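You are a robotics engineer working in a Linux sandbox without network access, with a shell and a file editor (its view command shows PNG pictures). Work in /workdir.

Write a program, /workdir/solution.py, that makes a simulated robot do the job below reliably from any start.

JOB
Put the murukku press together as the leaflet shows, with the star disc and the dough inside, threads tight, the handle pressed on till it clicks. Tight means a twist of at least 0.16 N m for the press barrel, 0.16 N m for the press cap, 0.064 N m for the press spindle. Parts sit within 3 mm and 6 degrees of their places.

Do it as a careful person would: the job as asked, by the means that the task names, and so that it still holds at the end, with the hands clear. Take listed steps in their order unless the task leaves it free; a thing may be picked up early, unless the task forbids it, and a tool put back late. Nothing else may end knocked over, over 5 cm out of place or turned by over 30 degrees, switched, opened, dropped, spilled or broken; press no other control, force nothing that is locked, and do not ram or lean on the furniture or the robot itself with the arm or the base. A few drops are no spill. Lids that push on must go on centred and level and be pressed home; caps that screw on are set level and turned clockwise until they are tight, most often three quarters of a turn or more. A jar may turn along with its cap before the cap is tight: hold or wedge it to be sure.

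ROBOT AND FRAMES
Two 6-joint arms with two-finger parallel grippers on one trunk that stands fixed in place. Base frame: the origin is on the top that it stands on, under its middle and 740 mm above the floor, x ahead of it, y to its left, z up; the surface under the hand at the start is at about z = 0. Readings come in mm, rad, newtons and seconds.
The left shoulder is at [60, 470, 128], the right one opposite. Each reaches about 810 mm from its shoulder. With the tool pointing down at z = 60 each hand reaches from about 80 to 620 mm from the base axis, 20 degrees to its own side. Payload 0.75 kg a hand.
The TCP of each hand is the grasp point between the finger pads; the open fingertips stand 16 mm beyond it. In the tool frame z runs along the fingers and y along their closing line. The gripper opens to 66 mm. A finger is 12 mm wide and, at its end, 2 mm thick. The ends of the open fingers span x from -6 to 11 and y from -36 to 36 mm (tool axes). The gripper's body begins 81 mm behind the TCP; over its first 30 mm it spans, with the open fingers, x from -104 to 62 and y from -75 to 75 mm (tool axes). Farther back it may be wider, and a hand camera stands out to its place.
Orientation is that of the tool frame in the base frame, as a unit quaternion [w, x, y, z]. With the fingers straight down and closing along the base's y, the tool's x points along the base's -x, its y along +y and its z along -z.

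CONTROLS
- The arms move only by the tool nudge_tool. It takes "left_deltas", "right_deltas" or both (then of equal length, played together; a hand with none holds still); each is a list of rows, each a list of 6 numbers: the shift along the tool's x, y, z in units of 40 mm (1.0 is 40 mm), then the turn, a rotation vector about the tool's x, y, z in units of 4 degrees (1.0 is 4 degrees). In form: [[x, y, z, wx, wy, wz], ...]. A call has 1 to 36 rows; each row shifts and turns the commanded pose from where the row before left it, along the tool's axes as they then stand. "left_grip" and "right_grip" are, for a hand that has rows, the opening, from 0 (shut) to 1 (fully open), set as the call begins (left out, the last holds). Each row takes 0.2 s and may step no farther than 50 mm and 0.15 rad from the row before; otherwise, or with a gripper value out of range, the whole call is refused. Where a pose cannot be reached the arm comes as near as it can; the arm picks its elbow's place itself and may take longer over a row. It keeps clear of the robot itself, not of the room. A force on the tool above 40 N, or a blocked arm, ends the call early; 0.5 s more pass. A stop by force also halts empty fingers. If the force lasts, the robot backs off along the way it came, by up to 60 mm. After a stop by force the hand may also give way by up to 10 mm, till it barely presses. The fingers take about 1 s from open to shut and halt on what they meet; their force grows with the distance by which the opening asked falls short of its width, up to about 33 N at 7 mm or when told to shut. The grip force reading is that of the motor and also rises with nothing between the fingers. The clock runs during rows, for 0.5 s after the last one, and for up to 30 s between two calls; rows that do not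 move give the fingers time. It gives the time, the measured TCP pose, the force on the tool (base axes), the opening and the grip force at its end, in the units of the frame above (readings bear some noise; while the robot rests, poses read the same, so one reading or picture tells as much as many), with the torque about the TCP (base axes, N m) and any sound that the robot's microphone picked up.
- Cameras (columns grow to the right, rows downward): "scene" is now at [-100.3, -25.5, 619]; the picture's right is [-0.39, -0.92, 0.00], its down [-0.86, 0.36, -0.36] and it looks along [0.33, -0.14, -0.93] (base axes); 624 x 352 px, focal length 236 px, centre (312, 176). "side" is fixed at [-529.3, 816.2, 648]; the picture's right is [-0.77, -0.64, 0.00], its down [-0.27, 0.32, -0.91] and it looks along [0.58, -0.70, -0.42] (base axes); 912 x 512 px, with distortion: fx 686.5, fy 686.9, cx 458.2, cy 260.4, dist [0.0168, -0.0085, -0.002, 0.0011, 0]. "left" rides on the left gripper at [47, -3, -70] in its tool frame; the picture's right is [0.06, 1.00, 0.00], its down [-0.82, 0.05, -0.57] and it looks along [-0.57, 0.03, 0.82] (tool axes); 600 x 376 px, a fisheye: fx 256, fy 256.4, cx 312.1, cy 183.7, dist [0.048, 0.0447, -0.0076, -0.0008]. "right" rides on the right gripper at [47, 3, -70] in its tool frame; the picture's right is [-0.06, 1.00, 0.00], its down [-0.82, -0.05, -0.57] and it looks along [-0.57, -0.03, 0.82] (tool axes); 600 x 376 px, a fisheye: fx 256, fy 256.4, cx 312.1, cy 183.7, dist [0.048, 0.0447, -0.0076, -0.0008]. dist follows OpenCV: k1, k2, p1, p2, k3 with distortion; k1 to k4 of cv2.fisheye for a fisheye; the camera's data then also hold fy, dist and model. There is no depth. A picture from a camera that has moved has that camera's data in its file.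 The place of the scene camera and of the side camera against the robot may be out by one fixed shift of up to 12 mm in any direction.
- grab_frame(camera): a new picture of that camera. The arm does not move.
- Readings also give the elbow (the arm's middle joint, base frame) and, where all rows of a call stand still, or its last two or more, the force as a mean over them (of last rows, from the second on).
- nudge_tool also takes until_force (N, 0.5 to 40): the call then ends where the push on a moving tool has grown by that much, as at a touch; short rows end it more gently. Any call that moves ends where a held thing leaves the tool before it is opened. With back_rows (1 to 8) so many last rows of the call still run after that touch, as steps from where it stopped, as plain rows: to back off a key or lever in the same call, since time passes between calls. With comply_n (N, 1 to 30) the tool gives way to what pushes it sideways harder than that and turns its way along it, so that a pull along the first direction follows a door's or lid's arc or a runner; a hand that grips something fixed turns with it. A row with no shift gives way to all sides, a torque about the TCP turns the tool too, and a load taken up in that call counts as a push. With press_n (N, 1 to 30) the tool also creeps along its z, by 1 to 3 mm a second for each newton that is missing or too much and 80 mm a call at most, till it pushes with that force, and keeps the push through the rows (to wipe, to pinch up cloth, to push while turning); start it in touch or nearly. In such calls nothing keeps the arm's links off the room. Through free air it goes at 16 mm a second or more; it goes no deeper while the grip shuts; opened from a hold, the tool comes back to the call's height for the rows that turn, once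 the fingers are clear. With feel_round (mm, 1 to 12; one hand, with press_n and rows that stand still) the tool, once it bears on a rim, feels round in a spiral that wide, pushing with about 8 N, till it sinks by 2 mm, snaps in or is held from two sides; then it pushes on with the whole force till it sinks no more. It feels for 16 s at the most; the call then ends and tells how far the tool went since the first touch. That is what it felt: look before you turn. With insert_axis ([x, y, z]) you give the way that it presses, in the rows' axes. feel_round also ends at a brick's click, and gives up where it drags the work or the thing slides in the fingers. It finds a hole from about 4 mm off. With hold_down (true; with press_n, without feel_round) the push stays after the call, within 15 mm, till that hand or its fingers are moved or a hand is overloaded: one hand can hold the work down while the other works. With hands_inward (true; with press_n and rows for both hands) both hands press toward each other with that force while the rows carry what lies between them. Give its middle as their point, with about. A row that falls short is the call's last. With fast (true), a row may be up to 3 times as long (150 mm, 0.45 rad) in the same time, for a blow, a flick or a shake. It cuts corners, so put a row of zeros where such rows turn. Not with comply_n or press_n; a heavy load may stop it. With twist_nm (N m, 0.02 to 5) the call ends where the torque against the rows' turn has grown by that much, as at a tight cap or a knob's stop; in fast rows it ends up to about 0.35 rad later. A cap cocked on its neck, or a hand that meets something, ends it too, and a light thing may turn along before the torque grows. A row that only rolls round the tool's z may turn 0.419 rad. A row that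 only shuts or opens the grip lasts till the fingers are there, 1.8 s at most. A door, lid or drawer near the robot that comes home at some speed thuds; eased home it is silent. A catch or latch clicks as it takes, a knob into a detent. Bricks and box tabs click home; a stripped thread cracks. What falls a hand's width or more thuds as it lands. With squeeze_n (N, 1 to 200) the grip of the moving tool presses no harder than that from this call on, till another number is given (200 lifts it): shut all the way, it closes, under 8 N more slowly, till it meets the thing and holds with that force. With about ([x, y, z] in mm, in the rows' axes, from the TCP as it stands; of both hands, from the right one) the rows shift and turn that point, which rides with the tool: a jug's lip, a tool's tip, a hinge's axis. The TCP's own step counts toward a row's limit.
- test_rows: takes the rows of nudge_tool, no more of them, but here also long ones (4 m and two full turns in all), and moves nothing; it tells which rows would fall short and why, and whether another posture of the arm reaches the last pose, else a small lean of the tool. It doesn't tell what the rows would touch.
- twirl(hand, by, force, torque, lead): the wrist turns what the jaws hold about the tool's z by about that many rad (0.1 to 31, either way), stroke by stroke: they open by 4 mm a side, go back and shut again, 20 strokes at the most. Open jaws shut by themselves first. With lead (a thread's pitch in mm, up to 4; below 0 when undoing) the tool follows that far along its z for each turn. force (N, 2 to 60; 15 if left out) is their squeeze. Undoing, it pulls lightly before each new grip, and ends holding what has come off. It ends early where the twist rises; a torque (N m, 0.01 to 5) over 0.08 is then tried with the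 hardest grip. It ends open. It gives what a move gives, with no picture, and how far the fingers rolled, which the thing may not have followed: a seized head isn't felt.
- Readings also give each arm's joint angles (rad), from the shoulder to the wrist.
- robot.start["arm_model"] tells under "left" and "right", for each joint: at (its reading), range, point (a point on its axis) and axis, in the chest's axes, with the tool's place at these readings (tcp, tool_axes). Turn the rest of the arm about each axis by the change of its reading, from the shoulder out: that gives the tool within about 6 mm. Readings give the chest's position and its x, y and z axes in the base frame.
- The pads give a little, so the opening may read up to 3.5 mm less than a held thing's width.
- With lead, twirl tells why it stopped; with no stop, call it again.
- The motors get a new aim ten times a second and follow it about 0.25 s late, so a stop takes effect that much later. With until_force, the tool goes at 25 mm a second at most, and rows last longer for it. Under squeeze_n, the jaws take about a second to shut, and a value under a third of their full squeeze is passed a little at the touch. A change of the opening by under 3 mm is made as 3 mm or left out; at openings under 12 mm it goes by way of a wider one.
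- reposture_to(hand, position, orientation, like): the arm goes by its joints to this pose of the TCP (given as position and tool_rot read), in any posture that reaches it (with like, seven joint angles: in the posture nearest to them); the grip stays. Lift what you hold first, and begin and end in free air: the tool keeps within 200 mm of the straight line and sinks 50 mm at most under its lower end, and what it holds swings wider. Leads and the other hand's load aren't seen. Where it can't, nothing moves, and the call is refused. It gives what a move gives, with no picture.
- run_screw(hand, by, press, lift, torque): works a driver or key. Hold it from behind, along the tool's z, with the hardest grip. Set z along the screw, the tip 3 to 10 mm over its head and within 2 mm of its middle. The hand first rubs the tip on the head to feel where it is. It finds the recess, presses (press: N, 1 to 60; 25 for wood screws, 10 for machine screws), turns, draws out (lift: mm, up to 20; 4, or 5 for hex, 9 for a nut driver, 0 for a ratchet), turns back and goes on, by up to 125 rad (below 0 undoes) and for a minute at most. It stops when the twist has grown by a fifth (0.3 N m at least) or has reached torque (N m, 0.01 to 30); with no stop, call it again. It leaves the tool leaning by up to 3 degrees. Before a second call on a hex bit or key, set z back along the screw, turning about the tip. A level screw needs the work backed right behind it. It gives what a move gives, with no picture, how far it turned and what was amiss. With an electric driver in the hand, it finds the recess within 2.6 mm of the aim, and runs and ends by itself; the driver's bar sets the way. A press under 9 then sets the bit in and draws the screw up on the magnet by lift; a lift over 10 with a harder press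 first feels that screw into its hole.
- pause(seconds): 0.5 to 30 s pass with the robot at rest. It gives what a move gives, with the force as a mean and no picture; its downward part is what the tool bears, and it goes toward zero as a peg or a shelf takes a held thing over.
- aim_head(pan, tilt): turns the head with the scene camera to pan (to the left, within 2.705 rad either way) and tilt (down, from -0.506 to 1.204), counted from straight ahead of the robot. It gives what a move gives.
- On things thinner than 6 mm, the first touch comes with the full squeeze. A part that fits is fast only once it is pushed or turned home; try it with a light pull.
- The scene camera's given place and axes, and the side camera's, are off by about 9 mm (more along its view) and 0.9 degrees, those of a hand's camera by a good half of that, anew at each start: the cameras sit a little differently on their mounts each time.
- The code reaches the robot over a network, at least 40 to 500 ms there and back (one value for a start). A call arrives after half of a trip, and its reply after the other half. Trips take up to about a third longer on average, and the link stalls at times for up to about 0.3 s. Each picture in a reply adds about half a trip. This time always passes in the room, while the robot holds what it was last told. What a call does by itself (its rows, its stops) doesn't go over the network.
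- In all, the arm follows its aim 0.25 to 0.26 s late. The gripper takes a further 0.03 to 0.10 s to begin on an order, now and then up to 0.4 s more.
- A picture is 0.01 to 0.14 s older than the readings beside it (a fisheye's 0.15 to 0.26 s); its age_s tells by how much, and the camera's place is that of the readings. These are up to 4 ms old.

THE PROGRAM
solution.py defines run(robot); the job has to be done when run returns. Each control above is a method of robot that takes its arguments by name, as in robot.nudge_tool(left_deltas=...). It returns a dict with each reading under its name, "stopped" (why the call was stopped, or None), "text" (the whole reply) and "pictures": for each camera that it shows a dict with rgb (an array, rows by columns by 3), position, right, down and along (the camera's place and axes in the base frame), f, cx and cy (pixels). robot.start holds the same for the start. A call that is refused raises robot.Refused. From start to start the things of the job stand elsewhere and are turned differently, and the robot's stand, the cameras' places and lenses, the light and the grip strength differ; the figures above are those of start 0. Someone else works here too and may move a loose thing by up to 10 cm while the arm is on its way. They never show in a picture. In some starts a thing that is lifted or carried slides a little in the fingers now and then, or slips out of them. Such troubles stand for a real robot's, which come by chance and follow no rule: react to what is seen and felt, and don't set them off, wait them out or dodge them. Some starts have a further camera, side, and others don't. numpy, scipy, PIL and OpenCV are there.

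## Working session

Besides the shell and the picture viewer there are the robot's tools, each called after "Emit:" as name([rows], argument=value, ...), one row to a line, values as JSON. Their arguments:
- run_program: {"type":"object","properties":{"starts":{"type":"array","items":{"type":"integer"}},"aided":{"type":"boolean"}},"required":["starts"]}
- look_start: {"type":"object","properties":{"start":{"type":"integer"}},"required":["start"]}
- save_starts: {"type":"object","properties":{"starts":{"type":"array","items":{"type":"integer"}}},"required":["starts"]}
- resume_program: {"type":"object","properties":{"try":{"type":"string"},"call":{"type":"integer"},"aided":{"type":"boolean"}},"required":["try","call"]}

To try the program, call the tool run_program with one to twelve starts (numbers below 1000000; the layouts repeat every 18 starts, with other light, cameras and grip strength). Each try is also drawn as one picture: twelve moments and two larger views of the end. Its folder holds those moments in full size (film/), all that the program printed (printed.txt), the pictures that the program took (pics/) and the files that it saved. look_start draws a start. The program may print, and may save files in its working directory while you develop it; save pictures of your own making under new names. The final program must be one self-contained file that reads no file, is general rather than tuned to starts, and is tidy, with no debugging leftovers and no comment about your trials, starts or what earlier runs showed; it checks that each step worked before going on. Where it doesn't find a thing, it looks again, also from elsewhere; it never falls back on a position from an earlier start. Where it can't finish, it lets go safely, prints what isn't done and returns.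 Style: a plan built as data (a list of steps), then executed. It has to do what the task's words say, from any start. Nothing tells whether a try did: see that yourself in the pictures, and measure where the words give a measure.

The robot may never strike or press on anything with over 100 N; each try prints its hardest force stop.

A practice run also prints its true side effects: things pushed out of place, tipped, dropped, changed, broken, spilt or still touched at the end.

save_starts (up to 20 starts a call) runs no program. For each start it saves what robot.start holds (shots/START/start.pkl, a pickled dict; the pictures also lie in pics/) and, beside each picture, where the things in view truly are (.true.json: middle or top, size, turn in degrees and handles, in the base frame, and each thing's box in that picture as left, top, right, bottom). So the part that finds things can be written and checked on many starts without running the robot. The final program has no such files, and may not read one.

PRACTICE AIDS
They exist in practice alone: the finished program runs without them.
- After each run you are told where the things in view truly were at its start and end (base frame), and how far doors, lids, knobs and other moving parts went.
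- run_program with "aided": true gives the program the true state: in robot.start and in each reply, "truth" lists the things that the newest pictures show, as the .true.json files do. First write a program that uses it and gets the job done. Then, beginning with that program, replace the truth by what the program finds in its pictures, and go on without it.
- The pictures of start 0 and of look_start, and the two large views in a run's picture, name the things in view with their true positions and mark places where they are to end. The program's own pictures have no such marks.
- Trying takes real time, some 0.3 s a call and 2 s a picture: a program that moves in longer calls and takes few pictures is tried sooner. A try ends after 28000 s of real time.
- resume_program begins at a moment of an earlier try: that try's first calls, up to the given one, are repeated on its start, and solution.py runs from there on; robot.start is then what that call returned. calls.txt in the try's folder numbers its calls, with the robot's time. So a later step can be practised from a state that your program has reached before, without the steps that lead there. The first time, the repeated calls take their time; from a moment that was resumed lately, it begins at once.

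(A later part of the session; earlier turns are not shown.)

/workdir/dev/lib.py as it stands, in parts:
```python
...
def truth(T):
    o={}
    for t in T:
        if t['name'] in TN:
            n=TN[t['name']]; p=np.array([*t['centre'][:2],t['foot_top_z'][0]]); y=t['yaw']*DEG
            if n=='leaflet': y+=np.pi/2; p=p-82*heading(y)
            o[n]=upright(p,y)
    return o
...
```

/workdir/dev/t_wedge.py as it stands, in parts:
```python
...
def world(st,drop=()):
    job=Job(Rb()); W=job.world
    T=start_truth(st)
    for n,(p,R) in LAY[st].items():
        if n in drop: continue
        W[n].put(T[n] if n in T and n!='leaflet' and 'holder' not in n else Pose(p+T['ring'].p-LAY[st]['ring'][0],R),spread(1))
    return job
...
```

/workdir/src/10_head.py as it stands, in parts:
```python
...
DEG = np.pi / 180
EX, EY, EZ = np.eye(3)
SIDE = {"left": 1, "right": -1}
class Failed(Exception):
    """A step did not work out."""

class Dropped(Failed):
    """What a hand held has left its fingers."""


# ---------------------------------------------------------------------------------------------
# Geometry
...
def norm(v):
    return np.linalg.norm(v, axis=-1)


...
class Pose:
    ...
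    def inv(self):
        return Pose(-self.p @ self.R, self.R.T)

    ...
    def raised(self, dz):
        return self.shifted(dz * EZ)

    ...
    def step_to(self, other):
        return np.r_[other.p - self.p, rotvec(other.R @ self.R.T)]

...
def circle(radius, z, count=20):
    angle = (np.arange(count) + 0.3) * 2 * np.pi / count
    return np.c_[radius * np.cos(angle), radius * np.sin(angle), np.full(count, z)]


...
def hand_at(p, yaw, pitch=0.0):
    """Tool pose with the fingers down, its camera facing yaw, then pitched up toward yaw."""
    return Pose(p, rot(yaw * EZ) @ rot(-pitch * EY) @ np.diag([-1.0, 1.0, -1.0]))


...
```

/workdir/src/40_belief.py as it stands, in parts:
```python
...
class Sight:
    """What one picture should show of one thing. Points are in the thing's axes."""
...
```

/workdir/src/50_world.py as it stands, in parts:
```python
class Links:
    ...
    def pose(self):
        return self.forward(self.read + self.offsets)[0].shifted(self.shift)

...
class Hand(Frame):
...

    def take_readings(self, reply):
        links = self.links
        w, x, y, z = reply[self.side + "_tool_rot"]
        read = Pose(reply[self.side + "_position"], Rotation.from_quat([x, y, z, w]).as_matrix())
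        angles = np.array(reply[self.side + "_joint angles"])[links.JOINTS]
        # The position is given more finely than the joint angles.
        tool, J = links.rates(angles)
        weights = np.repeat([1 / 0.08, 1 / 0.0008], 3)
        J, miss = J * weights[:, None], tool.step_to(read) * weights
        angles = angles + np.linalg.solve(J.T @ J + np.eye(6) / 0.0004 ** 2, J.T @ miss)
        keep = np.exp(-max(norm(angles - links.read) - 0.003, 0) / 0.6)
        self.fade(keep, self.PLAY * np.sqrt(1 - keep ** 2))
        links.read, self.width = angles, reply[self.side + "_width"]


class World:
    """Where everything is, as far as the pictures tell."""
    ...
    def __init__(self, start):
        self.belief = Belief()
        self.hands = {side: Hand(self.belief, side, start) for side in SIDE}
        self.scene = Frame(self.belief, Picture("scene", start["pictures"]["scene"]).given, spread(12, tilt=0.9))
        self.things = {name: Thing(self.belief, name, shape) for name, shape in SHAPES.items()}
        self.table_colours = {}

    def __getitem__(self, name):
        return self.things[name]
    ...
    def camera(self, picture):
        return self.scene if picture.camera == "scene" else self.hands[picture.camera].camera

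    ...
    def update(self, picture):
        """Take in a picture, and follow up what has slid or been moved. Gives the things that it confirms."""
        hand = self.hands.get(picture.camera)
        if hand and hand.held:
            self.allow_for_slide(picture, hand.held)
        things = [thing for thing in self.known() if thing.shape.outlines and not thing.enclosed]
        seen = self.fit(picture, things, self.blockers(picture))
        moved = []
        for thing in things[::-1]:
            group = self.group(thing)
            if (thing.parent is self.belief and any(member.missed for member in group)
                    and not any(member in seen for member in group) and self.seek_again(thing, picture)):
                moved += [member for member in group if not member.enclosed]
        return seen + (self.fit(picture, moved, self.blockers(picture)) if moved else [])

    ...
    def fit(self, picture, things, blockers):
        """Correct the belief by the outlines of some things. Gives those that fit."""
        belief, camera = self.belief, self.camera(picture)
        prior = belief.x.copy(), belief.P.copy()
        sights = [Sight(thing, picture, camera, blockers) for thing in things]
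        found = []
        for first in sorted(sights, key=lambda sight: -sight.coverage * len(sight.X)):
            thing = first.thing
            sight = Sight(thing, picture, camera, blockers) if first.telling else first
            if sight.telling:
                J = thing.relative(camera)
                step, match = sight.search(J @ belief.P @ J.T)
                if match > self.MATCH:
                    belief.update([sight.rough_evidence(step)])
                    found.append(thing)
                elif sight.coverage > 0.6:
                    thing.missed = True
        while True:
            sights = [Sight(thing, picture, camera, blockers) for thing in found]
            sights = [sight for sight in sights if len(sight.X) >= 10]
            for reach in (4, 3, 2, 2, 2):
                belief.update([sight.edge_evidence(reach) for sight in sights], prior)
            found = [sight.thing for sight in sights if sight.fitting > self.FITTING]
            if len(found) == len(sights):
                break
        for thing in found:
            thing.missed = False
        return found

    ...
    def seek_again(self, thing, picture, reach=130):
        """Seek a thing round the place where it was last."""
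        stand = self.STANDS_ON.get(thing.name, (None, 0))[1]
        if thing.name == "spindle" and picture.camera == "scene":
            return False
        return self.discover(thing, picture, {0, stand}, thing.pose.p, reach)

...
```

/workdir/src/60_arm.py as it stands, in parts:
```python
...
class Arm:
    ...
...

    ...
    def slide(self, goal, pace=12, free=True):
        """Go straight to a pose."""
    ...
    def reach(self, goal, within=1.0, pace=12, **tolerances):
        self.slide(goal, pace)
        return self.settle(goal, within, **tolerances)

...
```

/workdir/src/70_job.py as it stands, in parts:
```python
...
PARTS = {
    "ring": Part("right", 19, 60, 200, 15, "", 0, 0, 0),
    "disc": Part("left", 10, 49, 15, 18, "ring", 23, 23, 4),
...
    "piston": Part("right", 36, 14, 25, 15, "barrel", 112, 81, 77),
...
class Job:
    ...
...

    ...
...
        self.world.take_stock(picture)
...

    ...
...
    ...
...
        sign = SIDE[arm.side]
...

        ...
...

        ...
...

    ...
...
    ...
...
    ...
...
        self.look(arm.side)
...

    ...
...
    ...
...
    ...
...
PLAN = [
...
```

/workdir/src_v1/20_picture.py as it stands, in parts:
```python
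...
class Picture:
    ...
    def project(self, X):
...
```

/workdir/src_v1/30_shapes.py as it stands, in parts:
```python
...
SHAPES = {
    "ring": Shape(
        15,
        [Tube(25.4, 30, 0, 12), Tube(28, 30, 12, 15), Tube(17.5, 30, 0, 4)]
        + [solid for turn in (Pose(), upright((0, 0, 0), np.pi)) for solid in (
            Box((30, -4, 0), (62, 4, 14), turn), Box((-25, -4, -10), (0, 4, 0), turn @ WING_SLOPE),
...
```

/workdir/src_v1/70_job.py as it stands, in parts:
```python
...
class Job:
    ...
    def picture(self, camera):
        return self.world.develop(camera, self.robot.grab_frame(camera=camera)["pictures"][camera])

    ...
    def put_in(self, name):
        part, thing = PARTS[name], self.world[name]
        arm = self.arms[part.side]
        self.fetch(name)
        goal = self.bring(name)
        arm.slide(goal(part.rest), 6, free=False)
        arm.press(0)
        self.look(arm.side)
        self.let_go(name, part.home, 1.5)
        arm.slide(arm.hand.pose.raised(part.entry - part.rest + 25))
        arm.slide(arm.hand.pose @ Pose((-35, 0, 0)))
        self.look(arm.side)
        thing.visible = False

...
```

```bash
            spindle.attach(self.belief)
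'''
open('src/50_world.py','w').write(s)

s=open('src/60_arm.py').read()
s=s.replace('''        self.reply = robot.start
        self.lose_step()
''','''        self.reply, self.heard = robot.start, ""
        self.lose_step()
''')
a=s.index('    def send('); b=s.index('    def angles_for(')
s=s[:a]+'''    def take_in(self, reply):
        self.reply = reply
        self.heard += reply["text"].partition("heard:")[2]
        for hand in self.world.hands.values():
            hand.take_readings(reply)

    def send(self, commands, **options):
        """Play joint commands as rows; tells why they were stopped, if so."""
        poses = [self.links.forward(command)[0] for command in [self.command, *commands]]
        rows, stopped = [row(a, b) for a, b in zip(poses, poses[1:])], None
        while rows and not stopped:
            self.take_in(self.robot.nudge_tool(**{self.side + "_deltas": rows[:36]}, **options))
            rows, stopped = rows[36:], self.reply["stopped"]
            self.command = commands[len(commands) - len(rows) - 1]
            if stopped:
                self.lose_step()
            elif "out of reach" in self.reply["text"]:
                self.regain_step()
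                raise Failed(f"the {self.side} arm fell short")
        hand = self.hand
        if hand.held and (hand.width < hand.held_width - 5 or "left the tool" in (stopped or "")):
            raise Dropped(f"the {hand.held.name} slipped out of the {self.side} hand")
        return stopped

    def regain_step(self):
        """Command the arm to where it is."""
        position, orientation, angles = (self.reply[f"{self.side}_{key}"] for key in ("position", "tool_rot", "joint angles"))
        command = self.links.read
        self.take_in(self.robot.reposture_to(hand=self.side, position=position, orientation=orientation, like=angles))
        self.command = command

'''+s[b:]
s=s.replace('''    def pose_at(self, angles):''','''    def posture_over(self, point, roll=0.0):
        """Joint readings for the fingers straight down at a point, with a given roll of the wrist."""
        dx, dy = (point - self.links.points[0])[:2]
        angles = self.posture_for(hand_at(point, np.arctan2(dy, dx)))
        return None if angles is None else np.r_[angles[:5], roll]

    def pose_at(self, angles):''')
s=s.replace('''        if free and not stopped:
            miss = links.read - path[-1]
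            trust = np.where((abs(links.read - start) > 0.03) | (abs(miss) > 0.012), 0.85, 0.6)
            self.command = self.command + miss * trust * (way != 0)
        return stopped
''','''        if stopped or (free and norm(np.array(self.reply[self.side + "_force"])) > 12):
            raise Failed(f"the {self.side} hand met something")
        if free:
            miss = links.read - path[-1]
            trust = np.where((abs(links.read - start) > 0.03) | (abs(miss) > 0.012), 0.85, 0.6)
            self.command = self.command + miss * trust * (way != 0)
''')
s=s.replace("        return self.drive(path[1:], free)","        self.drive(path[1:], free)")
s=s.replace("        return self.send([*np.linspace(self.command, goal","        self.send([*np.linspace(self.command, goal")
s=s.replace("def settle(self, goal, within=0.8,","def settle(self, goal, within=1.0,").replace("def reach(self, goal, within=0.8,","def reach(self, goal, within=1.0,")
s=s.replace("for attempt in range(7):","for attempt in range(9):").replace("if attempt == 6 or not","if attempt == 8 or not")
a=s.index('    def clearance('); b=s.index('    def between(')
s=s[:a]+'''    def gaps(self, angles, obstacles, width=None):
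        """Distances of hand, forearm and load from the table and from each obstacle."""
        hand, pose = self.hand, self.pose_at(angles)
        points = pose @ hand_shape(round(hand.width if width is None else width)).surface
        joints = self.links.forward(angles + self.links.offsets)[1] + self.links.shift
        forearm = np.linspace(joints[2], joints[4], 10)[:, None] + 35 * np.vstack([np.eye(3), -np.eye(3)])
        points = np.vstack([points, *forearm])
        if hand.held:
            points = np.vstack([points, pose @ hand.held.own @ hand.held.shape.surface])
        return np.array([points[:, 2].min()] + [shape.gap(at.local(points)) for shape, at in obstacles])

    def choose(self, options, but=(), width=None, roll=None):
        """Of some options, each a list of tool poses, the key of that with most room and least roll."""
        obstacles, costs = self.world.obstacles(self.hand, but), {}
        for key, poses in options.items():
            postures = [self.posture_for(pose) for pose in poses]
            if all(angles is not None for angles in postures):
                gaps = np.min([self.gaps(angles, obstacles, width) for angles in postures], axis=0)
                rolled = postures[0][5]
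                if gaps[1:].min() > 1:
                    costs[key] = (np.maximum(25 - gaps, 0) ** 2).sum() / 12 + (
                        2 * abs(rolled) + abs(rolled - self.links.read[5]) if roll is None else 3 * abs(rolled - roll))
        if not costs:
            raise Failed(f"no room for the {self.side} hand")
        return min(costs, key=costs.get)

'''+s[b:]
s=s.replace('''    def travel(self, goal, but=(), margin=15):
        """Go to joint readings by the lowest route that keeps clear of everything."""
        obstacles, start = self.world.obstacles(self.hand, but), self.links.read
''','''    def travel(self, goal, margin=15):
        """Go to a pose, or to joint readings, by the shortest route that keeps clear of everything."""
        goal = self.posture_for(goal) if isinstance(goal, Pose) else goal
        if goal is None:
            raise Failed(f"the {self.side} arm does not reach so far")
        obstacles, start = self.world.obstacles(self.hand), self.links.read
''')
s=s.replace('''            via = self.posture_for(hand_at((x, SIDE[self.side] * y, z), -SIDE[self.side] * np.pi / 2))
            nodes["via", x, y, z] = None if via is None else np.r_[via[:5], (start[5] + goal[5]) / 2]
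''','''            nodes["via", x, y, z] = self.posture_over(np.array([x, SIDE[self.side] * y, z]), (start[5] + goal[5]) / 2)
''')
s=s.replace("self.clearance(nodes[key], obstacles)","self.gaps(nodes[key], obstacles).min()").replace("self.clearance(angles, obstacles)","self.gaps(angles, obstacles).min()")
open('src/60_arm.py','w').write(s)
s=open('src/50_world.py').read()
s=s.replace("        self.width, self.held = 66.0, None\n","        self.held, self.held_width = None, 0.0\n")
open('src/50_world.py','w').write(s)
E
cat > src/70_job.py <<'E'
# ---------------------------------------------------------------------------------------------
# Skills
# ---------------------------------------------------------------------------------------------

class Part(typing.NamedTuple):
    """How a part is handled. Heights in the press are those of its underside over the table."""

    side: str           # the hand that fetches it, if it can
    grasp: float        # height of the TCP over its underside
    width: float
    squeeze: float
    lift: float         # straight up, to get it off where it stands
    support: str        # what it goes into or onto
    entry: float        # height at which it meets the support
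    rest: float         # height at which it is let go, or begins to turn
    home: float         # height at the end
    turns: float = 0    # of its thread, till it is tight
    twist: float = 0    # N m that it is tightened with


PARTS = {
    "ring": Part("right", 19, 60, 200, 15, "", 0, 0, 0),
    "disc": Part("left", 10, 49, 15, 18, "ring", 23, 23, 4),
    "barrel": Part("left", 95, 50, 200, 15, "ring", 15, 11, 7, 2, 0.25),
    "dough": Part("left", 72, 36, 4, 20, "barrel", 112, 59, 7),
    "piston": Part("right", 36, 14, 25, 15, "barrel", 112, 81, 77),
    "cap": Part("right", 18, 58, 200, 15, "barrel", 112, 106, 102, 2, 0.25),
    "spindle": Part("right", 86, 22, 200, 40, "cap", 128, 121, 109, 3, 0.11),
    "handle": Part("right", 24, 17, 200, 28, "spindle", 210, 199, 197),
}
YAWS = np.arange(-180, 180, 15) * DEG
WOUND = 2.9     # the wrist rolls this far to either side
BACK = Pose((-25, 0, 0))    # from there the hand's camera sees past what the fingers hold


def withdrawn(pose, distance):
    return (pose @ Pose((0, 0, -distance))).raised(0.3 * distance)


def wedges():
    """Tool poses in the ring's axes, with the shut fingers 1.5 mm before a wing and the camera aside."""
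    fingers, face = Shape(0, hand_shape(0).solids[:6]), lattice(np.linspace(36, 62, 8), [-4], [2, 8, 14, 20])
    for yaw, lean, roll in itertools.product((135, 150, 165, 180, 195), (44, 48), (-90, 90)):
        R = hand_at((0, 0, 0), yaw * DEG, lean * DEG).R @ rot(roll * DEG * EZ)
        pose = Pose((50, -4, 8) - R @ (3, 0, 16), R)
        while fingers.distance(pose.local(face)).min() < 1.5:
            pose = pose.shifted(-0.5 * EY)
        yield pose
        yield upright((0, 0, 0), np.pi) @ pose


WEDGES = list(wedges())
# The room that a hand needs to roll all the way round, with z up from its TCP.
SWEEP = Shape(0, [Tube(0, norm(np.maximum(abs(box.low), abs(box.high))[:2]), -box.high[2], -box.low[2])
                  for box in hand_shape(62).solids])


class Job:
    """The skills that the plan calls on. Each can be called again after it has failed."""

    def __init__(self, robot):
        self.robot, self.world = robot, World(robot.start)
        self.arms = {side: Arm(robot, self.world, side) for side in SIDE}
        self.left, self.right, self.ring = self.arms["left"], self.arms["right"], self.world["ring"]
        self.wedged = None      # the left tool's pose in the ring's axes, while it holds the ring
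        self.turned = {}        # how far each part that sits on its thread has been turned
        self.origins = {}       # where each part was taken from

    @property
    def press(self):
        return self.world.group(self.ring)

    def in_press(self, thing):
        return self.ring.pose.inv() @ thing.pose

    # Looking

    def look(self, camera, data=None):
        """Take a picture into the belief; gives the things that it confirms."""
        picture = self.world.develop(camera, data or self.robot.grab_frame(camera=camera)["pictures"][camera])
        self.world.take_stock(picture)
        return self.world.update(picture)

    def watch(self, arm, thing):
        """Look with a hand's camera; the thing has to be about where it was thought to be."""
        before = thing.pose.p
        seen = self.look(arm.side)
        if thing.missed or norm(thing.pose.p - before) > 20:
            raise Failed(f"the {thing.name} is not where it was")
        return thing in seen

    def survey(self):
        """Find the things, and learn the arms' errors from a few views of them."""
        self.look("scene", self.robot.start["pictures"]["scene"])
        for arm in self.arms.values():
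            self.park(arm)
            self.look(arm.side)
        self.look("scene")
        for arm in (self.right, self.left):
            self.make_way(arm)
            self.look_from(arm, 170, 130, 190, (100, 120, 140))

    def look_from(self, arm, x, y, z, yaws):
        """Look from a place given for the left hand; it is mirrored for the right one."""
        self.go_near(arm, [(x, y, z)], yaws)
        return self.look(arm.side)

    def find(self, thing):
        """Look for a thing, from more and more places, until it is seen."""
        views = [("scene", None), ("left", None), ("right", None), ("scene", "parked")] + [
            (side, place) for place in ((170, 130, 190), (90, 230, 230), (250, 280, 230), (150, 20, 230))
            for side in sorted(SIDE, key=lambda side: side != PARTS[thing.name].side)]
        for camera, place in views:
            if thing.base and not thing.missed:
                return
            with contextlib.suppress(Failed):
                if place == "parked":
                    for arm in self.arms.values():
                        self.park(arm)
                elif place:
                    self.make_way(self.arms[camera])
                    self.go_near(self.arms[camera], [place], (100, 130, 160))
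                picture = self.world.develop(camera, self.robot.grab_frame(camera=camera)["pictures"][camera])
                self.world.take_stock(picture)
                if thing not in self.world.update(picture) and thing.base and place:
                    self.world.seek_again(thing, picture, 400)
        if thing.base is None or thing.missed:
            raise Failed(f"the {thing.name} is nowhere to be seen")

    # Getting about

    def go_near(self, arm, places, yaws):
        sign = SIDE[arm.side]
        poses = [hand_at((x, sign * y, z), -sign * yaw * DEG) for x, y, z in places for yaw in yaws]
        if min(norm(pose.p - arm.hand.pose.p) for pose in poses) > 25:
            arm.travel(arm.choose({pose: [pose] for pose in poses}))

    def park(self, arm):
        if arm is self.left:
            self.unwedge()
        self.go_near(arm, [(150, 270, 230), (200, 330, 230)], (70, 100))

    def make_way(self, arm):
        """Free an arm for other work; the other one parks, unless it holds the ring."""
        if arm is self.left:
            self.unwedge()
            self.park(self.right)
        elif not self.wedged:
            self.park(self.left)

    def back_off(self, arm):
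        """Rise until the hand and its load are in free air."""
        for _ in range(5):
            if arm.gaps(arm.links.read, self.world.obstacles(arm.hand)).min() > 15:
                break
            arm.slide(arm.hand.pose.raised(20), free=False)

    # Fetching and putting down

    def fetch(self, thing):
        """Take a part up, unless it is held already. Gives the arm that holds it."""
        for arm in self.arms.values():
            if arm.hand.held is thing:
                return arm
        self.look("scene")
        self.find(thing)
        part, opening = PARTS[thing.name], min(PARTS[thing.name].width + 26, 66)

        def goal(rise, yaw):
            return hand_at(thing.pose @ ((part.grasp + rise) * EZ), yaw + thing.pose.yaw * bool(thing.shape.period))

        arms = [arm for arm in self.arms.values() if arm.posture_over(goal(55, 0).p) is not None]
        if not arms:
            raise Failed(f"the {thing.name} is out of reach")
        arm = min(arms, key=lambda arm: arm.side != part.side)
        self.make_way(arm)
        yaws = (0, np.pi) if thing.shape.period else YAWS
        yaw = arm.choose({yaw: [goal(0, yaw), goal(45, yaw)] for yaw in yaws}, [thing], opening)
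        arm.grip(opening)
        high = goal(max(45, 150 - goal(0, yaw).p[2]), yaw)
        if high.p[2] > goal(70, yaw).p[2] and arm.posture_for(high) is not None:
            arm.travel(high)
            self.watch(arm, thing)
        arm.travel(goal(45, yaw))
        thing.loosen(spread(4, 0, 0, 3 * bool(thing.shape.period)))
        seen = self.watch(arm, thing)
        arm.reach(goal(22, yaw), 1.5, height=3)
        thing.loosen(spread(1, 0))
        if not (self.watch(arm, thing) or seen):
            raise Failed(f"the {thing.name} cannot be made out")
        arm.reach(goal(0, yaw), pace=8)
        thing.loosen(spread(1, 0))
        self.watch(arm, thing)
        arm.settle(goal(0, yaw))
        self.origins[thing] = thing.pose
        self.take_hold(arm, thing, opening)
        arm.slide(arm.hand.pose.raised(part.lift), 8)
        self.look(arm.side)
        return arm

    def take_hold(self, arm, thing, opening=66):
        part, hand = PARTS[thing.name], arm.hand
        if abs(arm.grip(0, part.squeeze) - part.width + 1) > 4:
            arm.grip(opening)
            raise Failed(f"the fingers missed the {thing.name}")
        thing.attach(hand)
        thing.loosen(spread(1, 0.5, 0.7, 2 * bool(thing.shape.period)), about=thing.own.inv().p)
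        hand.held, hand.held_width, thing.as_found = thing, hand.width, False

    def let_go(self, arm, opening=None):
        thing, arm.hand.held = arm.hand.held, None
        arm.grip(opening or PARTS[thing.name].width + 8)
        return thing

    def put_down(self, arm, place):
        """Stand what the hand holds at a place outside the press."""
        thing = arm.hand.held
        lift = PARTS[thing.name].lift

        def goal(rise, yaw):
            return upright(place.p + rise * EZ, place.yaw + yaw) @ thing.own.inv()

        under = [other for other in self.world.known() if other.shape.distance(other.pose.local(place.p[None])) < 17]
        yaws = (0, np.pi) if thing.shape.period else YAWS
        yaw = arm.choose({yaw: [goal(0, yaw), goal(lift, yaw)] for yaw in yaws}, under)
        arm.travel(goal(lift, yaw))
        self.look(arm.side)
        arm.reach(goal(min(4, lift), yaw) if lift < 20 else goal(lift - 8, yaw), tip=thing.own.p)
        arm.slide(goal(0, yaw), 4, free=False)
        arm.press(2)
        arm.press(0)
        pose = thing.pose
        self.let_go(arm)
        thing.put(upright((*pose.p[:2], place.p[2]), pose.yaw), spread(5, 0.3, 0.2, 4 * bool(thing.shape.period)))
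        thing.as_found = True
        arm.slide(arm.hand.pose.raised(30), 8)
        self.watch(arm, thing)

    # Finding room for the work

    def suits(self, place, room=8):
        """Whether both hands can do their work on a press that stands at a place."""
        for arm, height in ((self.left, 206), (self.right, 256)):
            beyond = place.p + 15 * unit((place.p - arm.links.points[0]) * (1, 1, 0))
            if arm.posture_over(beyond + height * EZ) is None:
                return False
        around = self.world.standing(self.press + [self.world["barrel"]])
        swept = np.vstack([place.raised(height) @ SWEEP.surface for height in (103, 225)])
        return (all(shape.gap(at.local(swept)) > room for shape, at in around)
                and self.wedge_pose(place, room) is not None)

    def make_room(self):
        """Leave the ring where it is if it can be worked on there, else move it no more than needed."""
        ring = self.ring
        self.find(ring)
        if ring.parent is self.world.belief and self.suits(ring.pose, 5):
            return
        now, around = ring.pose, self.world.standing([ring])
        steps = sorted(lattice(*[np.arange(-150, 151, 10)] * 2, [0, -15, 15, -30, 30]), key=norm)
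        for dx, dy, turn in steps:
            place = upright((now.p[0] + dx, now.p[1] + dy, 0), now.yaw + turn * DEG)
            points = place @ np.vstack([ring.shape.surface, circle(45, 5), circle(55, 40)])
            if all(shape.gap(at.local(points)) > 10 for shape, at in around) and self.suits(place, 10):
                return self.put_down(self.fetch(ring), place)
        raise Failed("no place for the ring that both hands reach")

    # Putting parts into the press

    def bring(self, arm, thing):
        """Hold a part just over its place. Gives the tool's pose for any height of the part."""
        part, ring = PARTS[thing.name], self.ring
        support = self.world[part.support]
        self.look("scene")
        if any(member.missed for member in (ring, support)):
            self.find(ring)

        def goal(height, yaw):
            place = (*support.top[:2], ring.pose.p[2] + height)
            return upright(place, yaw + ring.pose.yaw * bool(thing.shape.period)) @ thing.own.inv()

        yaws = (0, np.pi) if thing.shape.period else YAWS
        yaw = arm.choose({yaw: [goal(part.rest, yaw), goal(part.entry + 22, yaw) @ BACK, goal(part.entry + 14, yaw)]
                          for yaw in yaws},
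                         self.press, roll=-WOUND * arm.clockwise if part.turns and arm is self.right else None)
        arm.travel(goal(part.entry + 22, yaw) @ BACK)
        ring.loosen(spread(2, 0, 0, 2))
        self.watch(arm, support)
        arm.reach(goal(part.entry + 12, yaw), 1.3, tip=thing.own.p, height=2.5)
        self.look(arm.side)
        arm.reach(goal(part.entry + 3, yaw), pace=5, tip=thing.own.p)
        self.look(arm.side)
        arm.settle(goal(part.entry + 3, yaw), tip=thing.own.p)
        return lambda height: goal(height, yaw)

    def expect_in_press(self, thing, height, play):
        yaw = self.in_press(thing).yaw
        thing.put(upright(height * EZ, yaw), spread(play, play, play, 2 * bool(thing.shape.period)), self.ring)
        self.ring.loosen(spread(2, 0, 0, 2))

    def check_depth(self, arm, thing, height):
        self.ring.loosen(spread(1.5, 0, 0, 1))
        self.look(arm.side)
        if self.in_press(thing).p[2] > height or thing.pose.tilt > 4 * DEG:
            raise Failed(f"the {thing.name} did not go in")

    def inspect(self, thing):
        """Look from above whether a part that has been let go sits in its place."""
        part = PARTS[thing.name]
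        arm = min(self.arms.values(), key=lambda arm: norm(arm.hand.pose.p - thing.top - 60 * EZ))
        height = max(part.entry + 45, part.home + thing.shape.height + 22)
        first = arm.hand.pose.yaw
        for yaws in (first + np.array([0, -0.5, 0.5]), first + np.array([2, -2, 1.3, -1.3])):
            poses = [hand_at(self.ring.pose @ (height * EZ), yaw) @ BACK for yaw in yaws]
            arm.travel(arm.choose({pose: [pose] for pose in poses}, roll=arm.links.read[5]))
            if thing in self.look(arm.side):
                place = self.in_press(thing)
                if abs(place.p[2] - part.home) < 3 and place.tilt < 6 * DEG:
                    return
        raise Failed(f"the {thing.name} does not sit in its place")

    def put_in(self, name):
        """Lower a loose part into the press as far as the fingers allow, and let it go."""
        part, thing = PARTS[name], self.world[name]
        if thing.parent is not self.ring:
            arm = self.fetch(thing)
            goal = self.bring(arm, thing)
            if part.rest < part.entry:
                arm.slide(goal(part.entry - 10), 4, free=False)
                self.check_depth(arm, thing, part.entry - 4)
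            arm.slide(goal(part.rest), 6, free=False)
            arm.press(0)
            self.let_go(arm)
            self.expect_in_press(thing, part.home, 2.5)
            arm.slide(arm.hand.pose.raised(part.entry - part.rest + 25), free=False)
        self.inspect(thing)
        thing.enclosed = True

    def set_on(self, name):
        """Set a part level on its thread or peg. The right hand keeps hold of it."""
        part, thing = PARTS[name], self.world[name]
        if thing not in self.turned:
            arm = self.fetch(thing)
            goal = self.bring(arm, thing)
            arm.slide(goal(part.rest), 4, free=False)
            arm.press(4)
            arm.press(4)
            self.check_depth(arm, thing, part.rest + 2.3)
            self.turned[thing] = 0.0
            if arm is self.left:
                self.leave(arm)

    def leave(self, arm):
        """Let go of a part that sits on its thread or peg, and rise clear of it."""
        arm.press(0)
        thing = self.let_go(arm, 66)
        part = PARTS[thing.name]
        share = min(self.turned[thing] / (2 * np.pi * part.turns), 1) if part.turns else 1
        self.expect_in_press(thing, part.rest + share * (part.home - part.rest), 0.3)
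        arm.slide(arm.hand.pose.raised(24), 6)

    # Screwing

    def wedge_pose(self, place, least=3):
        """Where, in the ring's axes, the shut left fingers best keep a wing from turning clockwise."""
        arm, rated = self.left, {}
        obstacles = self.world.standing(self.press + [self.world["barrel"]]) + [(SWEEP, place.raised(107))]
        for pose in WEDGES:
            points = place @ pose @ hand_shape(0).surface
            room = min(shape.gap(at.local(points)) for shape, at in obstacles)
            angles = arm.posture_for(place @ pose) if room > least else None
            if angles is not None and arm.posture_for(withdrawn(place @ pose, 40)) is not None:
                rated[pose] = room - 20 * max(0.6 - angles[4], 0)
        return max(rated, key=rated.get, default=None)

    def wedge(self):
        """Have the left fingers stand before a wing of the ring."""
        arm, ring = self.left, self.ring
        off = norm((ring.pose @ self.wedged).p - arm.hand.pose.p) if self.wedged else np.inf
        if off > 15:
            self.unwedge()
            pose = self.wedge_pose(ring.pose)
            if pose is None:
                raise Failed("no room to hold the ring's wing")
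            arm.grip(0, 10)
            arm.travel(withdrawn(ring.pose @ pose, 40))
            self.watch(arm, ring)
            self.wedged = pose
            arm.reach(withdrawn(ring.pose @ pose, 15), 1.5, height=2)
            self.watch(arm, ring)
        if off > 5:
            arm.reach(ring.pose @ self.wedged, 1.5, pace=6)

    def unwedge(self):
        if self.wedged:
            self.wedged, pose = None, self.left.hand.pose
            aside = 8 * unit(np.cross(pose.p - self.ring.pose.p, EZ))
            self.left.slide(withdrawn(pose, 40).shifted(aside), free=False)

    def grip_in_press(self, thing, roll):
        """Take a centred grip from above on a round part in the press, at a given roll of the wrist."""
        arm, grasp = self.right, PARTS[thing.name].grasp
        if arm.hand.width < 64:
            arm.grip(66)
        arm.travel(arm.posture_over(thing.pose @ ((grasp + 24) * EZ), roll))
        self.watch(arm, thing)
        yaw = arm.hand.pose.yaw
        arm.settle(hand_at(thing.pose @ ((grasp + 22) * EZ), yaw), 1.5, height=3)
        arm.reach(hand_at(thing.pose @ (grasp * EZ), yaw), 1.3, pace=6)
        self.take_hold(arm, thing)

    def stroke(self, thing):
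        """Turn the held part as far as the wrist goes. Tells if the full twist was met."""
        arm, part = self.right, PARTS[thing.name]
        needed, stopped = 2 * np.pi * part.turns, True
        resisted = False
        while (room := WOUND - arm.links.read[5] * arm.clockwise) > 0.1:
            if stopped:
                arm.press(4)
            start, loose = arm.links.read[5], needed - 0.7 - self.turned[thing]
            slow = resisted or loose < 0.15
            angle = min(room, 1.25 if slow else loose)
            stopped = arm.turn(angle, 0.035 if slow else 0.15, (part.rest - part.home) * angle / needed,
                               twist_nm=part.twist if slow else part.twist / 2)
            self.turned[thing] += (arm.links.read[5] - start) * arm.clockwise
            if stopped and "torque" not in stopped:
                raise Failed("the right hand met something")
            if stopped and slow:
                return True
            resisted = bool(stopped)
        return False

    def tighten(self, name):
        """Turn a part down its thread, stroke by stroke, while the left hand holds the ring."""
        arm, part, thing = self.right, PARTS[name], self.world[name]
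        needed = 2 * np.pi * part.turns
        self.set_on(name)
        while self.turned[thing] < needed + 2.5 * np.pi:
            if self.wedged:
                self.look("left")
            self.wedge()
            if arm.hand.held is None:
                self.grip_in_press(thing, -WOUND * arm.clockwise)
            tight = self.stroke(thing)
            if tight and self.turned[thing] < needed - 0.7:
                break
            self.leave(arm)
            if tight:
                return
        self.take_off(thing)
        raise Failed(f"the {name} did not take its thread")

    def take_off(self, thing):
        """Undo a part that jams or spins idly, and lift it off its thread."""
        arm, part = self.right, PARTS[thing.name]
        left = min(self.turned[thing], 2 * np.pi * part.turns) + 0.5
        while left > 0.1:
            if arm.hand.held:
                self.leave(arm)
            self.grip_in_press(thing, WOUND * arm.clockwise)
            angle = min(left, 2 * WOUND)
            arm.turn(-angle, 0.15, (part.home - part.rest) * angle / (2 * np.pi * part.turns))
            left -= angle
            self.turned[thing] = max(left - 0.5, 0)
        del self.turned[thing]
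        arm.slide(arm.hand.pose.raised(part.entry - part.rest + 12), 4, free=False)

    # The handle

    def push(self, forces):
        """Bear down harder and harder. Tells if something was heard to snap home."""
        for force in forces:
            if "snap" not in self.right.heard:
                self.right.press(force)
        return "snap" in self.right.heard

    def press_home(self, name):
        """Press the handle on, in line with the ring's wings, till it clicks."""
        arm, thing = self.right, self.world[name]
        self.set_on(name)
        if arm.hand.held:
            for _ in range(3):
                self.look("left")
                skew = wrap(self.in_press(thing).yaw, np.pi)
                if abs(skew) > 2 * DEG and "snap" not in arm.heard:
                    arm.turn(skew, 0.02)
                    self.look("right")
                else:
                    break
            self.push((7, 10, 13))
            self.leave(arm)
        if "snap" not in arm.heard:
            # The bar would slide through the grip, so the shut fingertips do the rest.
            def goal(rise, yaw):
                return hand_at(thing.top + (16 + rise) * EZ, thing.pose.yaw + yaw) @ Pose((-3.8, 0, 0))

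            yaw = arm.choose({yaw: [goal(12, yaw)] for yaw in (np.pi / 2, -np.pi / 2)}, self.press, 0)
            arm.slide(Pose(goal(12, yaw).p, arm.hand.pose.R))
            arm.travel(goal(12, yaw))
            self.watch(arm, thing)
            arm.grip(0)
            arm.reach(goal(4, yaw), pace=5)
            arm.slide(goal(-1, yaw), 3, free=False)
            snapped = self.push((5, 10, 15, 19, 23, 27, 31, 35))
            arm.press(0)
            arm.slide(arm.hand.pose.raised(15), 6)
            arm.grip(66)
            if not snapped:
                raise Failed(f"the {name} did not click")
        thing.loosen(spread(0.5, 1.5, 1, 3))
        self.inspect(thing)

    # Ending, and getting over trouble

    def withdraw(self):
        for arm in (self.right, self.left):
            self.park(arm)

    def note_drop(self, arm):
        """A part that slipped out over its place may be in it; otherwise it has to be found."""
        thing, arm.hand.held = arm.hand.held, None
        part, pose = PARTS[thing.name], thing.pose
        if part.support and norm(self.in_press(thing).p[:2]) < 5:
            self.expect_in_press(thing, part.rest if part.turns else part.home, 1.5)
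            if part.turns or thing.name == "handle":
                self.turned.setdefault(thing, 0.0)
        else:
            thing.put(upright((*pose.p[:2], 0), pose.yaw), spread(3, 0.3, 0.2, 3 * bool(thing.shape.period)))
            thing.as_found = thing.missed = True

    def recover(self, trouble):
        """Get both hands into free air, and see how things stand."""
        for arm in self.arms.values():
            held = arm.hand.held
            if held and isinstance(trouble, Dropped) and held.name in str(trouble):
                self.note_drop(arm)
            elif held in self.turned:
                self.leave(arm)
        self.unwedge()
        for arm in self.arms.values():
            self.back_off(arm)
        self.look("scene")

    def give_up(self):
        """Put back whatever is still held, and take the hands away."""
        for arm in self.arms.values():
            with contextlib.suppress(Failed, self.robot.Refused):
                if arm.hand.held:
                    self.put_down(arm, self.origins[arm.hand.held])
                self.park(arm)


# ---------------------------------------------------------------------------------------------
# The plan
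# ---------------------------------------------------------------------------------------------

PLAN = [
    ("find the parts", Job.survey),
    ("stand the ring where both hands reach it", Job.make_room),
    ("lay the star disc into the ring", Job.put_in, "disc"),
    ("set the barrel into the ring", Job.set_on, "barrel"),
    ("tighten the barrel", Job.tighten, "barrel"),
    ("put the dough into the barrel", Job.put_in, "dough"),
    ("put the piston onto the dough", Job.put_in, "piston"),
    ("set the cap onto the barrel", Job.set_on, "cap"),
    ("tighten the cap", Job.tighten, "cap"),
    ("set the spindle into the cap", Job.set_on, "spindle"),
    ("tighten the spindle", Job.tighten, "spindle"),
    ("set the handle onto the spindle", Job.set_on, "handle"),
    ("press the handle on till it clicks", Job.press_home, "handle"),
    ("take the hands away", Job.withdraw),
]
ATTEMPTS = 6


def carry_out(job, title, skill, *arguments):
    """Do one step of the plan, trying again after trouble. Tells if it was done."""
    for _ in range(ATTEMPTS):
        try:
            skill(job, *arguments)
            return True
        except (Failed, job.robot.Refused) as trouble:
            print(f"{title}: {trouble}")
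            with contextlib.suppress(Failed, job.robot.Refused):
                job.recover(trouble)
    return False


def run(robot):
    job = Job(robot)
    for number, step in enumerate(PLAN):
        if not carry_out(job, *step):
            job.give_up()
            print("Not done:", "; ".join(title for title, *_ in PLAN[number:]))
            return
    print("The press is assembled.")
E
sed -i 's/^import functools/import contextlib\nimport functools/' src/10_head.py
```

```text
(no output)
```

```bash
cd /workdir && python3 - <<'E'
def sub(f,*pairs):
    s=open(f).read()
    for a,b in pairs:
        assert a in s,(f,a)
        s=s.replace(a,b)
    open(f,'w').write(s)
sub('src/10_head.py',('''

class Dropped(Failed):
    """What a hand held has left its fingers."""
''',''))
sub('src/50_world.py',
('''    def take_readings(self, reply):''','''    @property
    def lost_hold(self):
        return self.held is not None and self.width < self.held_width - 5

    def take_readings(self, reply):'''),
('''        self.table_colours = {}
''','''        self.table_colours = {}
        self.heard = ""
'''),
('''            if (thing.parent is self.belief and any(member.missed for member in group)
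                    and not any(member in seen for member in group) and self.seek_again(thing, picture)):
                moved += [member for member in group if not member.enclosed]
''','''            if any(member in seen for member in group):
                thing.missed = False
            elif thing.parent is self.belief and thing.missed and self.seek_again(thing, picture):
                moved += [member for member in group if not member.enclosed]
'''),
('''        for thing in found:
            thing.missed = False
        return found''','''        return found'''))
sub('src/60_arm.py',
('''        self.reply, self.heard = robot.start, ""''','''        self.reply = robot.start'''),
('''        self.heard += reply''','''        self.world.heard += reply'''),
('''        hand = self.hand
        if hand.held and (hand.width < hand.held_width - 5 or "left the tool" in (stopped or "")):
            raise Dropped(f"the {hand.held.name} slipped out of the {self.side} hand")
''','''        if "left the tool" in (stopped or ""):
            self.hand.held_width = np.inf
        if self.hand.lost_hold:
            raise Failed(f"the {self.hand.held.name} slipped out of the {self.side} hand")
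'''))
sub('src/70_job.py',
('''    rest: float         # height at which it is let go, or begins to turn
''','''    inside: float       # height below which it has surely gone in
    rest: float         # height at which it is let go, or begins to turn
'''),
('"", 0, 0, 0)','"", 0, 0, 0, 0)'),('"ring", 23, 23, 4)','"ring", 23, 23, 23, 4)'),('15, 11, 7, 2','15, 13, 11, 7, 2'),
('112, 59, 7','112, 108, 59, 7'),('112, 81, 77','112, 108, 81, 77'),('112, 106, 102','112, 109, 106, 102'),('128, 121, 109','128, 123.3, 121, 109'),
('210, 199, 197','210, 205, 199, 197'),
('''        before = thing.pose.p
        seen''','''        before, thing.missed = thing.pose.p, False
        seen'''),
('''            self.look_from(arm, 170, 130, 190, (100, 120, 140))

    def look_from(self, arm, x, y, z, yaws):
        """Look from a place given for the left hand; it is mirrored for the right one."""
        self.go_near(arm, [(x, y, z)], yaws)
        return self.look(arm.side)
''','''            self.go_near(arm, [(170, 130, 190)], (100, 120, 140))
            self.look(arm.side)
'''),
('''    def go_near(self, arm, places, yaws):
''','''    def go_near(self, arm, places, yaws):
        """Go to one of some places, which are given for the left hand and mirrored for the right one."""
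'''),
("arm.reach(goal(min(4, lift), yaw) if lift < 20 else goal(lift - 8, yaw), tip","arm.reach(goal(lift - 8, yaw), tip"),
('''        if any(member.missed for member in (ring, support)):
            self.find(ring)
''','''        self.find(ring)
'''),
('''    def check_depth(self, arm, thing, height):''','''    def check_depth(self, arm, thing):'''),
("p[2] > height or thing","p[2] > PARTS[thing.name].inside or thing"),
("self.check_depth(arm, thing, part.entry - 4)","self.check_depth(arm, thing)"),
("self.check_depth(arm, thing, part.rest + 2.3)","self.check_depth(arm, thing)"),
("part.entry - part.rest + 25), free=False)","part.entry - part.rest + 25))"),
('''            goal = self.bring(arm, thing)
            arm.slide(goal(part.rest), 4, free=False)
''','''            goal = self.bring(arm, thing)
            self.world.heard = ""
            arm.slide(goal(part.rest), 4, free=False)
'''),
("        arm.slide(arm.hand.pose.raised(24), 6)\n","        arm.slide(arm.hand.pose.raised(thing.shape.height + 20 - part.grasp), 8)\n"),
('''thing.pose @ ((grasp + 24) * EZ), roll))''','''thing.top + 20 * EZ, roll))'''),
('''hand_at(thing.pose @ ((grasp + 22) * EZ), yaw), 1.5''','''hand_at(thing.top + 20 * EZ, yaw), 1.5'''),
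('self.right.heard','self.world.heard'),('arm.heard','self.world.heard'),
('''    def recover(self, trouble):''','''    def recover(self):'''),("job.recover(trouble)","job.recover()"),
('''            held = arm.hand.held
            if held and isinstance(trouble, Dropped) and held.name in str(trouble):
                self.note_drop(arm)
            elif held in self.turned:''','''            if arm.hand.lost_hold:
                self.note_drop(arm)
            elif arm.hand.held in self.turned:'''),
)
E
cat > dev/hook.py <<'E'
import io as _io, os as _os, pickle as _pk, time as _time, traceback as _tb, builtins as _bi
_TN={'press foot ring':'ring','star disc':'disc','roll of dough':'dough','press piston':'piston','press barrel':'barrel','press cap':'cap','press spindle':'spindle','press handle':'handle','steel saucer':'saucer','spindle holder':'spindle holder','disc holder':'disc holder'}
np.set_printoptions(precision=1,suppress=True,linewidth=200)
class _P(_pk.Pickler):
    def persistent_id(s,o):
        if isinstance(o,type) and globals().get(o.__name__) is o: return ('c',o.__name__)
        if isinstance(o,Shape): return ('s',next((k for k,v in SHAPES.items() if v is o),None))
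        if isinstance(o,Sight): return ('s',None)
        if isinstance(o,Recorder): return ('r',0)
class _U(_pk.Unpickler):
    def persistent_load(s,i): return globals()[i[1]] if i[0]=='c' else SHAPES.get(i[1]) if i[0]=='s' else s.robot
def dump(o,f):
    with open(f,'wb') as h: _P(h).dump(o)
def load(f,robot=None):
    u=_U(open(f,'rb')); u.robot=robot; return u.load()
class Recorder:
    def __init__(s,robot): s.real=robot; s.start=robot.start; s.Refused=robot.Refused; s.n=0; s.t=0; s.truth={}; s.log=open('calls.log','w'); s.note(robot.start); s.calls=[]
    def note(s,r):
        T=r.get('truth') or []
        for t in (T['things'] if isinstance(T,dict) else T):
            if t['name'] in _TN: s.truth[_TN[t['name']]]=(s.n,t)
    def __getattr__(s,name):
        def f(**k):
            try: r=getattr(s.real,name)(**k)
            except s.Refused as e: s.log.write(f'REFUSED {name} {e}\n'); raise
            s.n+=1; s.note(r); a={kk:(len(v) if 'deltas' in kk else np.round(v,2).tolist() if isinstance(v,(list,float)) else v) for kk,v in k.items()}
            h=k.get('hand') or ('left' if 'left_deltas' in k else 'right'); s.t=r.get('time_s') or s.t
            keep={kk:v for kk,v in r.items() if kk not in('pictures','text','truth')}; s.calls.append((s.n,name,k,keep))
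            known=('time_s','chest','head pan','left_','right_','left joints','right joints')
            extra=' | '.join(l for l in r['text'].split('\n') if l and not l.startswith(known)) if name!='grab_frame' else ''
            if name!='grab_frame':
                s.log.write(f"{s.n} {name[:5]} {str(a).replace('_deltas','').replace(chr(39),'')} t={r.get('time_s')} "+' '.join(f"{kk[0]}={r.get(h+'_'+kk)}".replace(', ',',') for kk in ('position','force','torque','width','gripper_force') if h+'_'+kk in r)+f" {extra}\n"); s.log.flush()
            return r
        return f
REC=None
_SIGHTS={}; _MATCH={}
_ee=Sight.edge_evidence
def _ee2(self,reach): _SIGHTS[self.thing.name]=self; return _ee(self,reach)
Sight.edge_evidence=_ee2
_se=Sight.search
def _se2(self,c):
    r=_se(self,c); _MATCH.setdefault(self.thing.name,[]).append((r[1],self.coverage)); return r
Sight.search=_se2
def _short(n): return n[:4]+'H'*('holder' in n)
_update=World.update
def _logged_update(self,picture):
    if REC is None: return _update(self,picture)
    _os.makedirs('looks',exist_ok=True); name=f'looks/{REC.n:03d}_{picture.camera}'
    maps,picture.maps=picture.maps,{}
    t,c=picture.tones,picture.colour; picture.tones=picture.colour=None
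    dump((self,picture,None),name+'.pkl'); picture.maps,picture.tones,picture.colour=maps,t,c
    _SIGHTS.clear(); _MATCH.clear(); was={t:t.own for t in self.known()}
    cam=self.camera(picture); before=cam.pose; found=_update(self,picture); d=before.step_to(cam.pose)
    im=cv2.resize((255*(picture.rgb[...,::-1]/255.)**.8).astype(np.uint8),None,fx=2,fy=2,interpolation=cv2.INTER_CUBIC)
    o=[]
    for t in found:
        s=_SIGHTS[t.name]
        for u in picture.project((cam.pose.inv()@t.pose)@s.X): cv2.circle(im,tuple(int(v) for v in np.round(u*2+.5)),1,(0,255,0),-1)
        n,T=REC.truth.get(t.name,(-1,None)); e=''
        if n==REC.n and 'holder' not in t.name and t.name!='saucer': e='['+','.join(f'{v:.1f}' for v in t.pose@(T['size'][2]/2*EZ)-T['centre'])+']'
        mv=was[t].step_to(t.own); big=norm(mv[:3])>4 or norm(mv[3:])>3*DEG
        o.append(f"{_short(t.name)}:{s.fitting:.2f}{e}"+(f"MOVED{mv[:3].round().astype(int).tolist()}{(mv[3:]/DEG).round().astype(int).tolist()}".replace(' ','') if big else ''))
    cv2.imwrite(name+'.jpg',im)
    miss=[f"{_short(n)}(m{m[-1][0]:.2f},c{m[-1][1]:.1f}{',f%.2f'%_SIGHTS[n].fitting if n in _SIGHTS else ''}){'!'*self[n].missed}" for n,m in _MATCH.items() if n in self.things and self[n] not in found]
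    REC.log.write(f"   LOOK {name[6:]} d={norm(d[:3]):.1f}/{norm(d[3:])/DEG:.1f} {' '.join(o)}{' MISS '+' '.join(miss) if miss else ''}\n"); REC.log.flush()
    return found
World.update=_logged_update
def note(*a):
    REC.log.write(f'>>> @{REC.n} '+' '.join(map(str,a))+'\n'); REC.log.flush()
def say(*a):
    _bi.print(f'@{REC.n}',*a); note(*a)
print=say
def ty(*names): return ' '.join(f"{n[:4]}@{REC.truth[n][0]} {[int(v) for v in REC.truth[n][1]['centre'][:2]]} yaw{REC.truth[n][1]['yaw']:.0f} z{REC.truth[n][1]['foot_top_z'][0]:.0f} t{REC.truth[n][1]['tilt']}" for n in names if n in REC.truth)
def _traced(name):
    f=getattr(Job,name)
    def g(self,*a,**k):
        r=f(self,*a,**k); W=self.world
        t=next((W[x] if isinstance(x,str) else x for x in a if isinstance(x,(str,Thing))),None)
        e=f"{t.name} est{self.in_press(t).p} t{t.pose.tilt/DEG:.1f} y{self.in_press(t).yaw/DEG:.0f} turned={self.turned.get(t,0):.2f}" if t else ''
        note(name,e,'|',ty(*dict.fromkeys([t.name if t else 'ring','ring']))); return r
    setattr(Job,name,g)
for _n in ('make_room','fetch','bring','inspect','set_on','grip_in_press','stroke','tighten','press_home','take_off'):
    _traced(_n)
_carry_out=carry_out
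def carry_out(job,title,*a):
    dump((job,[s[0] for s in PLAN].index(title)),f'state_{REC.n}.pkl'); note('STEP',title,f't={REC.t} cpu={_time.process_time():.0f}')
    return _carry_out(job,title,*a)
_run=run
RESUME=None
def run(robot):
    global REC
    REC=robot=Recorder(robot)
    try:
        if RESUME:
            job,first=load(RESUME,robot); REC.n=int(RESUME.split('_')[-1][:-4])
            for step in PLAN[first:]:
                if not carry_out(job,*step): job.give_up(); say('GAVE UP'); break
        else: _run(robot)
        note('END',f't={REC.t} cpu={_time.process_time():.0f}')
    except Exception:
        say(_tb.format_exc()[-700:])
    finally:
        _pk.dump(REC.calls,open('calls.pkl','wb'))
E
cat > dev/t_room.py <<'E'
exec(open('/workdir/dev/t_wedge.py').read().split('def swept')[0])
for st in range(18):
    job=world(st); t=time.time(); job.fetch=lambda r:None; job.find=lambda r:None; out=[]
    job.put_down=lambda a,p:out.append(p); job.make_room(); r=job.ring.pose
    print(st,r.p[:2],'->',(out[0].p[:2]-r.p[:2],round((out[0].yaw-r.yaw)/DEG)) if out else 'stays',f'{time.time()-t:.1f}s')
E
export OMP_NUM_THREADS=1; python3 dev/t_room.py
```

```text
Traceback (most recent call last):
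  File "/workdir/dev/t_room.py", line 4, in <module>
    job.put_down=lambda a,p:out.append(p); job.make_room(); r=job.ring.pose
                                           ~~~~~~~~~~~~~^^
  File "/workdir/src/70_job.py", line 263, in make_room
    raise Failed("no place for the ring that both hands reach")
Failed: no place for the ring that both hands reach
```

```bash
cd /workdir && cat > dev/t_reach.py <<'E'
exec(open('/workdir/dev/t_wedge.py').read().split('def swept')[0])
job=world(0)
for arm in (job.left,job.right):
  print(arm.links.points[0],arm.links.limits.T)
  for h in (190,206,230,246,256,264):
    o=[]
    for d in range(440,560,10):
        a=arm.posture_over(np.array([arm.links.points[0][0],arm.links.points[0][1]-SIDE[arm.side]*d,h]))
        o.append(f"{d}:{a[2]:.2f}" if a is not None else '-')
    print(h,*o)
E
export OMP_NUM_THREADS=1; python3 dev/t_reach.py
```

```text
[ 59.9 470.   80.1] [[-3.1 -1.8  0.  -3.1 -1.8 -3.1]
 [ 3.1  1.2  3.1  3.1  2.2  3.1]]
190 440:1.32 450:1.27 460:1.21 470:1.15 480:1.09 490:1.02 500:0.94 510:0.86 520:0.76 530:0.64 540:0.47 -
206 440:1.27 450:1.22 460:1.16 470:1.09 480:1.03 490:0.95 500:0.87 510:0.77 520:0.66 530:0.51 - -
230 440:1.18 450:1.12 460:1.06 470:0.99 480:0.92 490:0.83 500:0.74 510:0.62 520:0.45 - - -
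246 440:1.12 450:1.05 460:0.99 470:0.91 480:0.83 490:0.74 500:0.62 510:0.45 - - - -
256 440:1.07 450:1.01 460:0.94 470:0.86 480:0.77 490:0.66 500:0.52 - - - - -
264 440:1.03 450:0.97 460:0.89 470:0.81 480:0.71 490:0.59 500:0.42 - - - - -
[  59.9 -470.    80.1] [[-3.1 -1.8  0.  -3.1 -1.8 -3.1]
 [ 3.1  1.2  3.1  3.1  2.2  3.1]]
190 440:1.32 450:1.27 460:1.21 470:1.15 480:1.09 490:1.02 500:0.94 510:0.85 520:0.76 530:0.64 540:0.47 -
206 440:1.27 450:1.22 460:1.16 470:1.09 480:1.02 490:0.95 500:0.87 510:0.77 520:0.66 530:0.51 - -
230 440:1.18 450:1.12 460:1.06 470:0.99 480:0.92 490:0.83 500:0.73 510:0.62 520:0.44 - - -
246 440:1.12 450:1.05 460:0.99 470:0.91 480:0.83 490:0.73 500:0.62 510:0.45 - - - -
256 440:1.07 450:1.01 460:0.94 470:0.86 480:0.77 490:0.66 500:0.52 - - - - -
264 440:1.03 450:0.97 460:0.89 470:0.81 480:0.71 490:0.59 500:0.41 - - - - -
```

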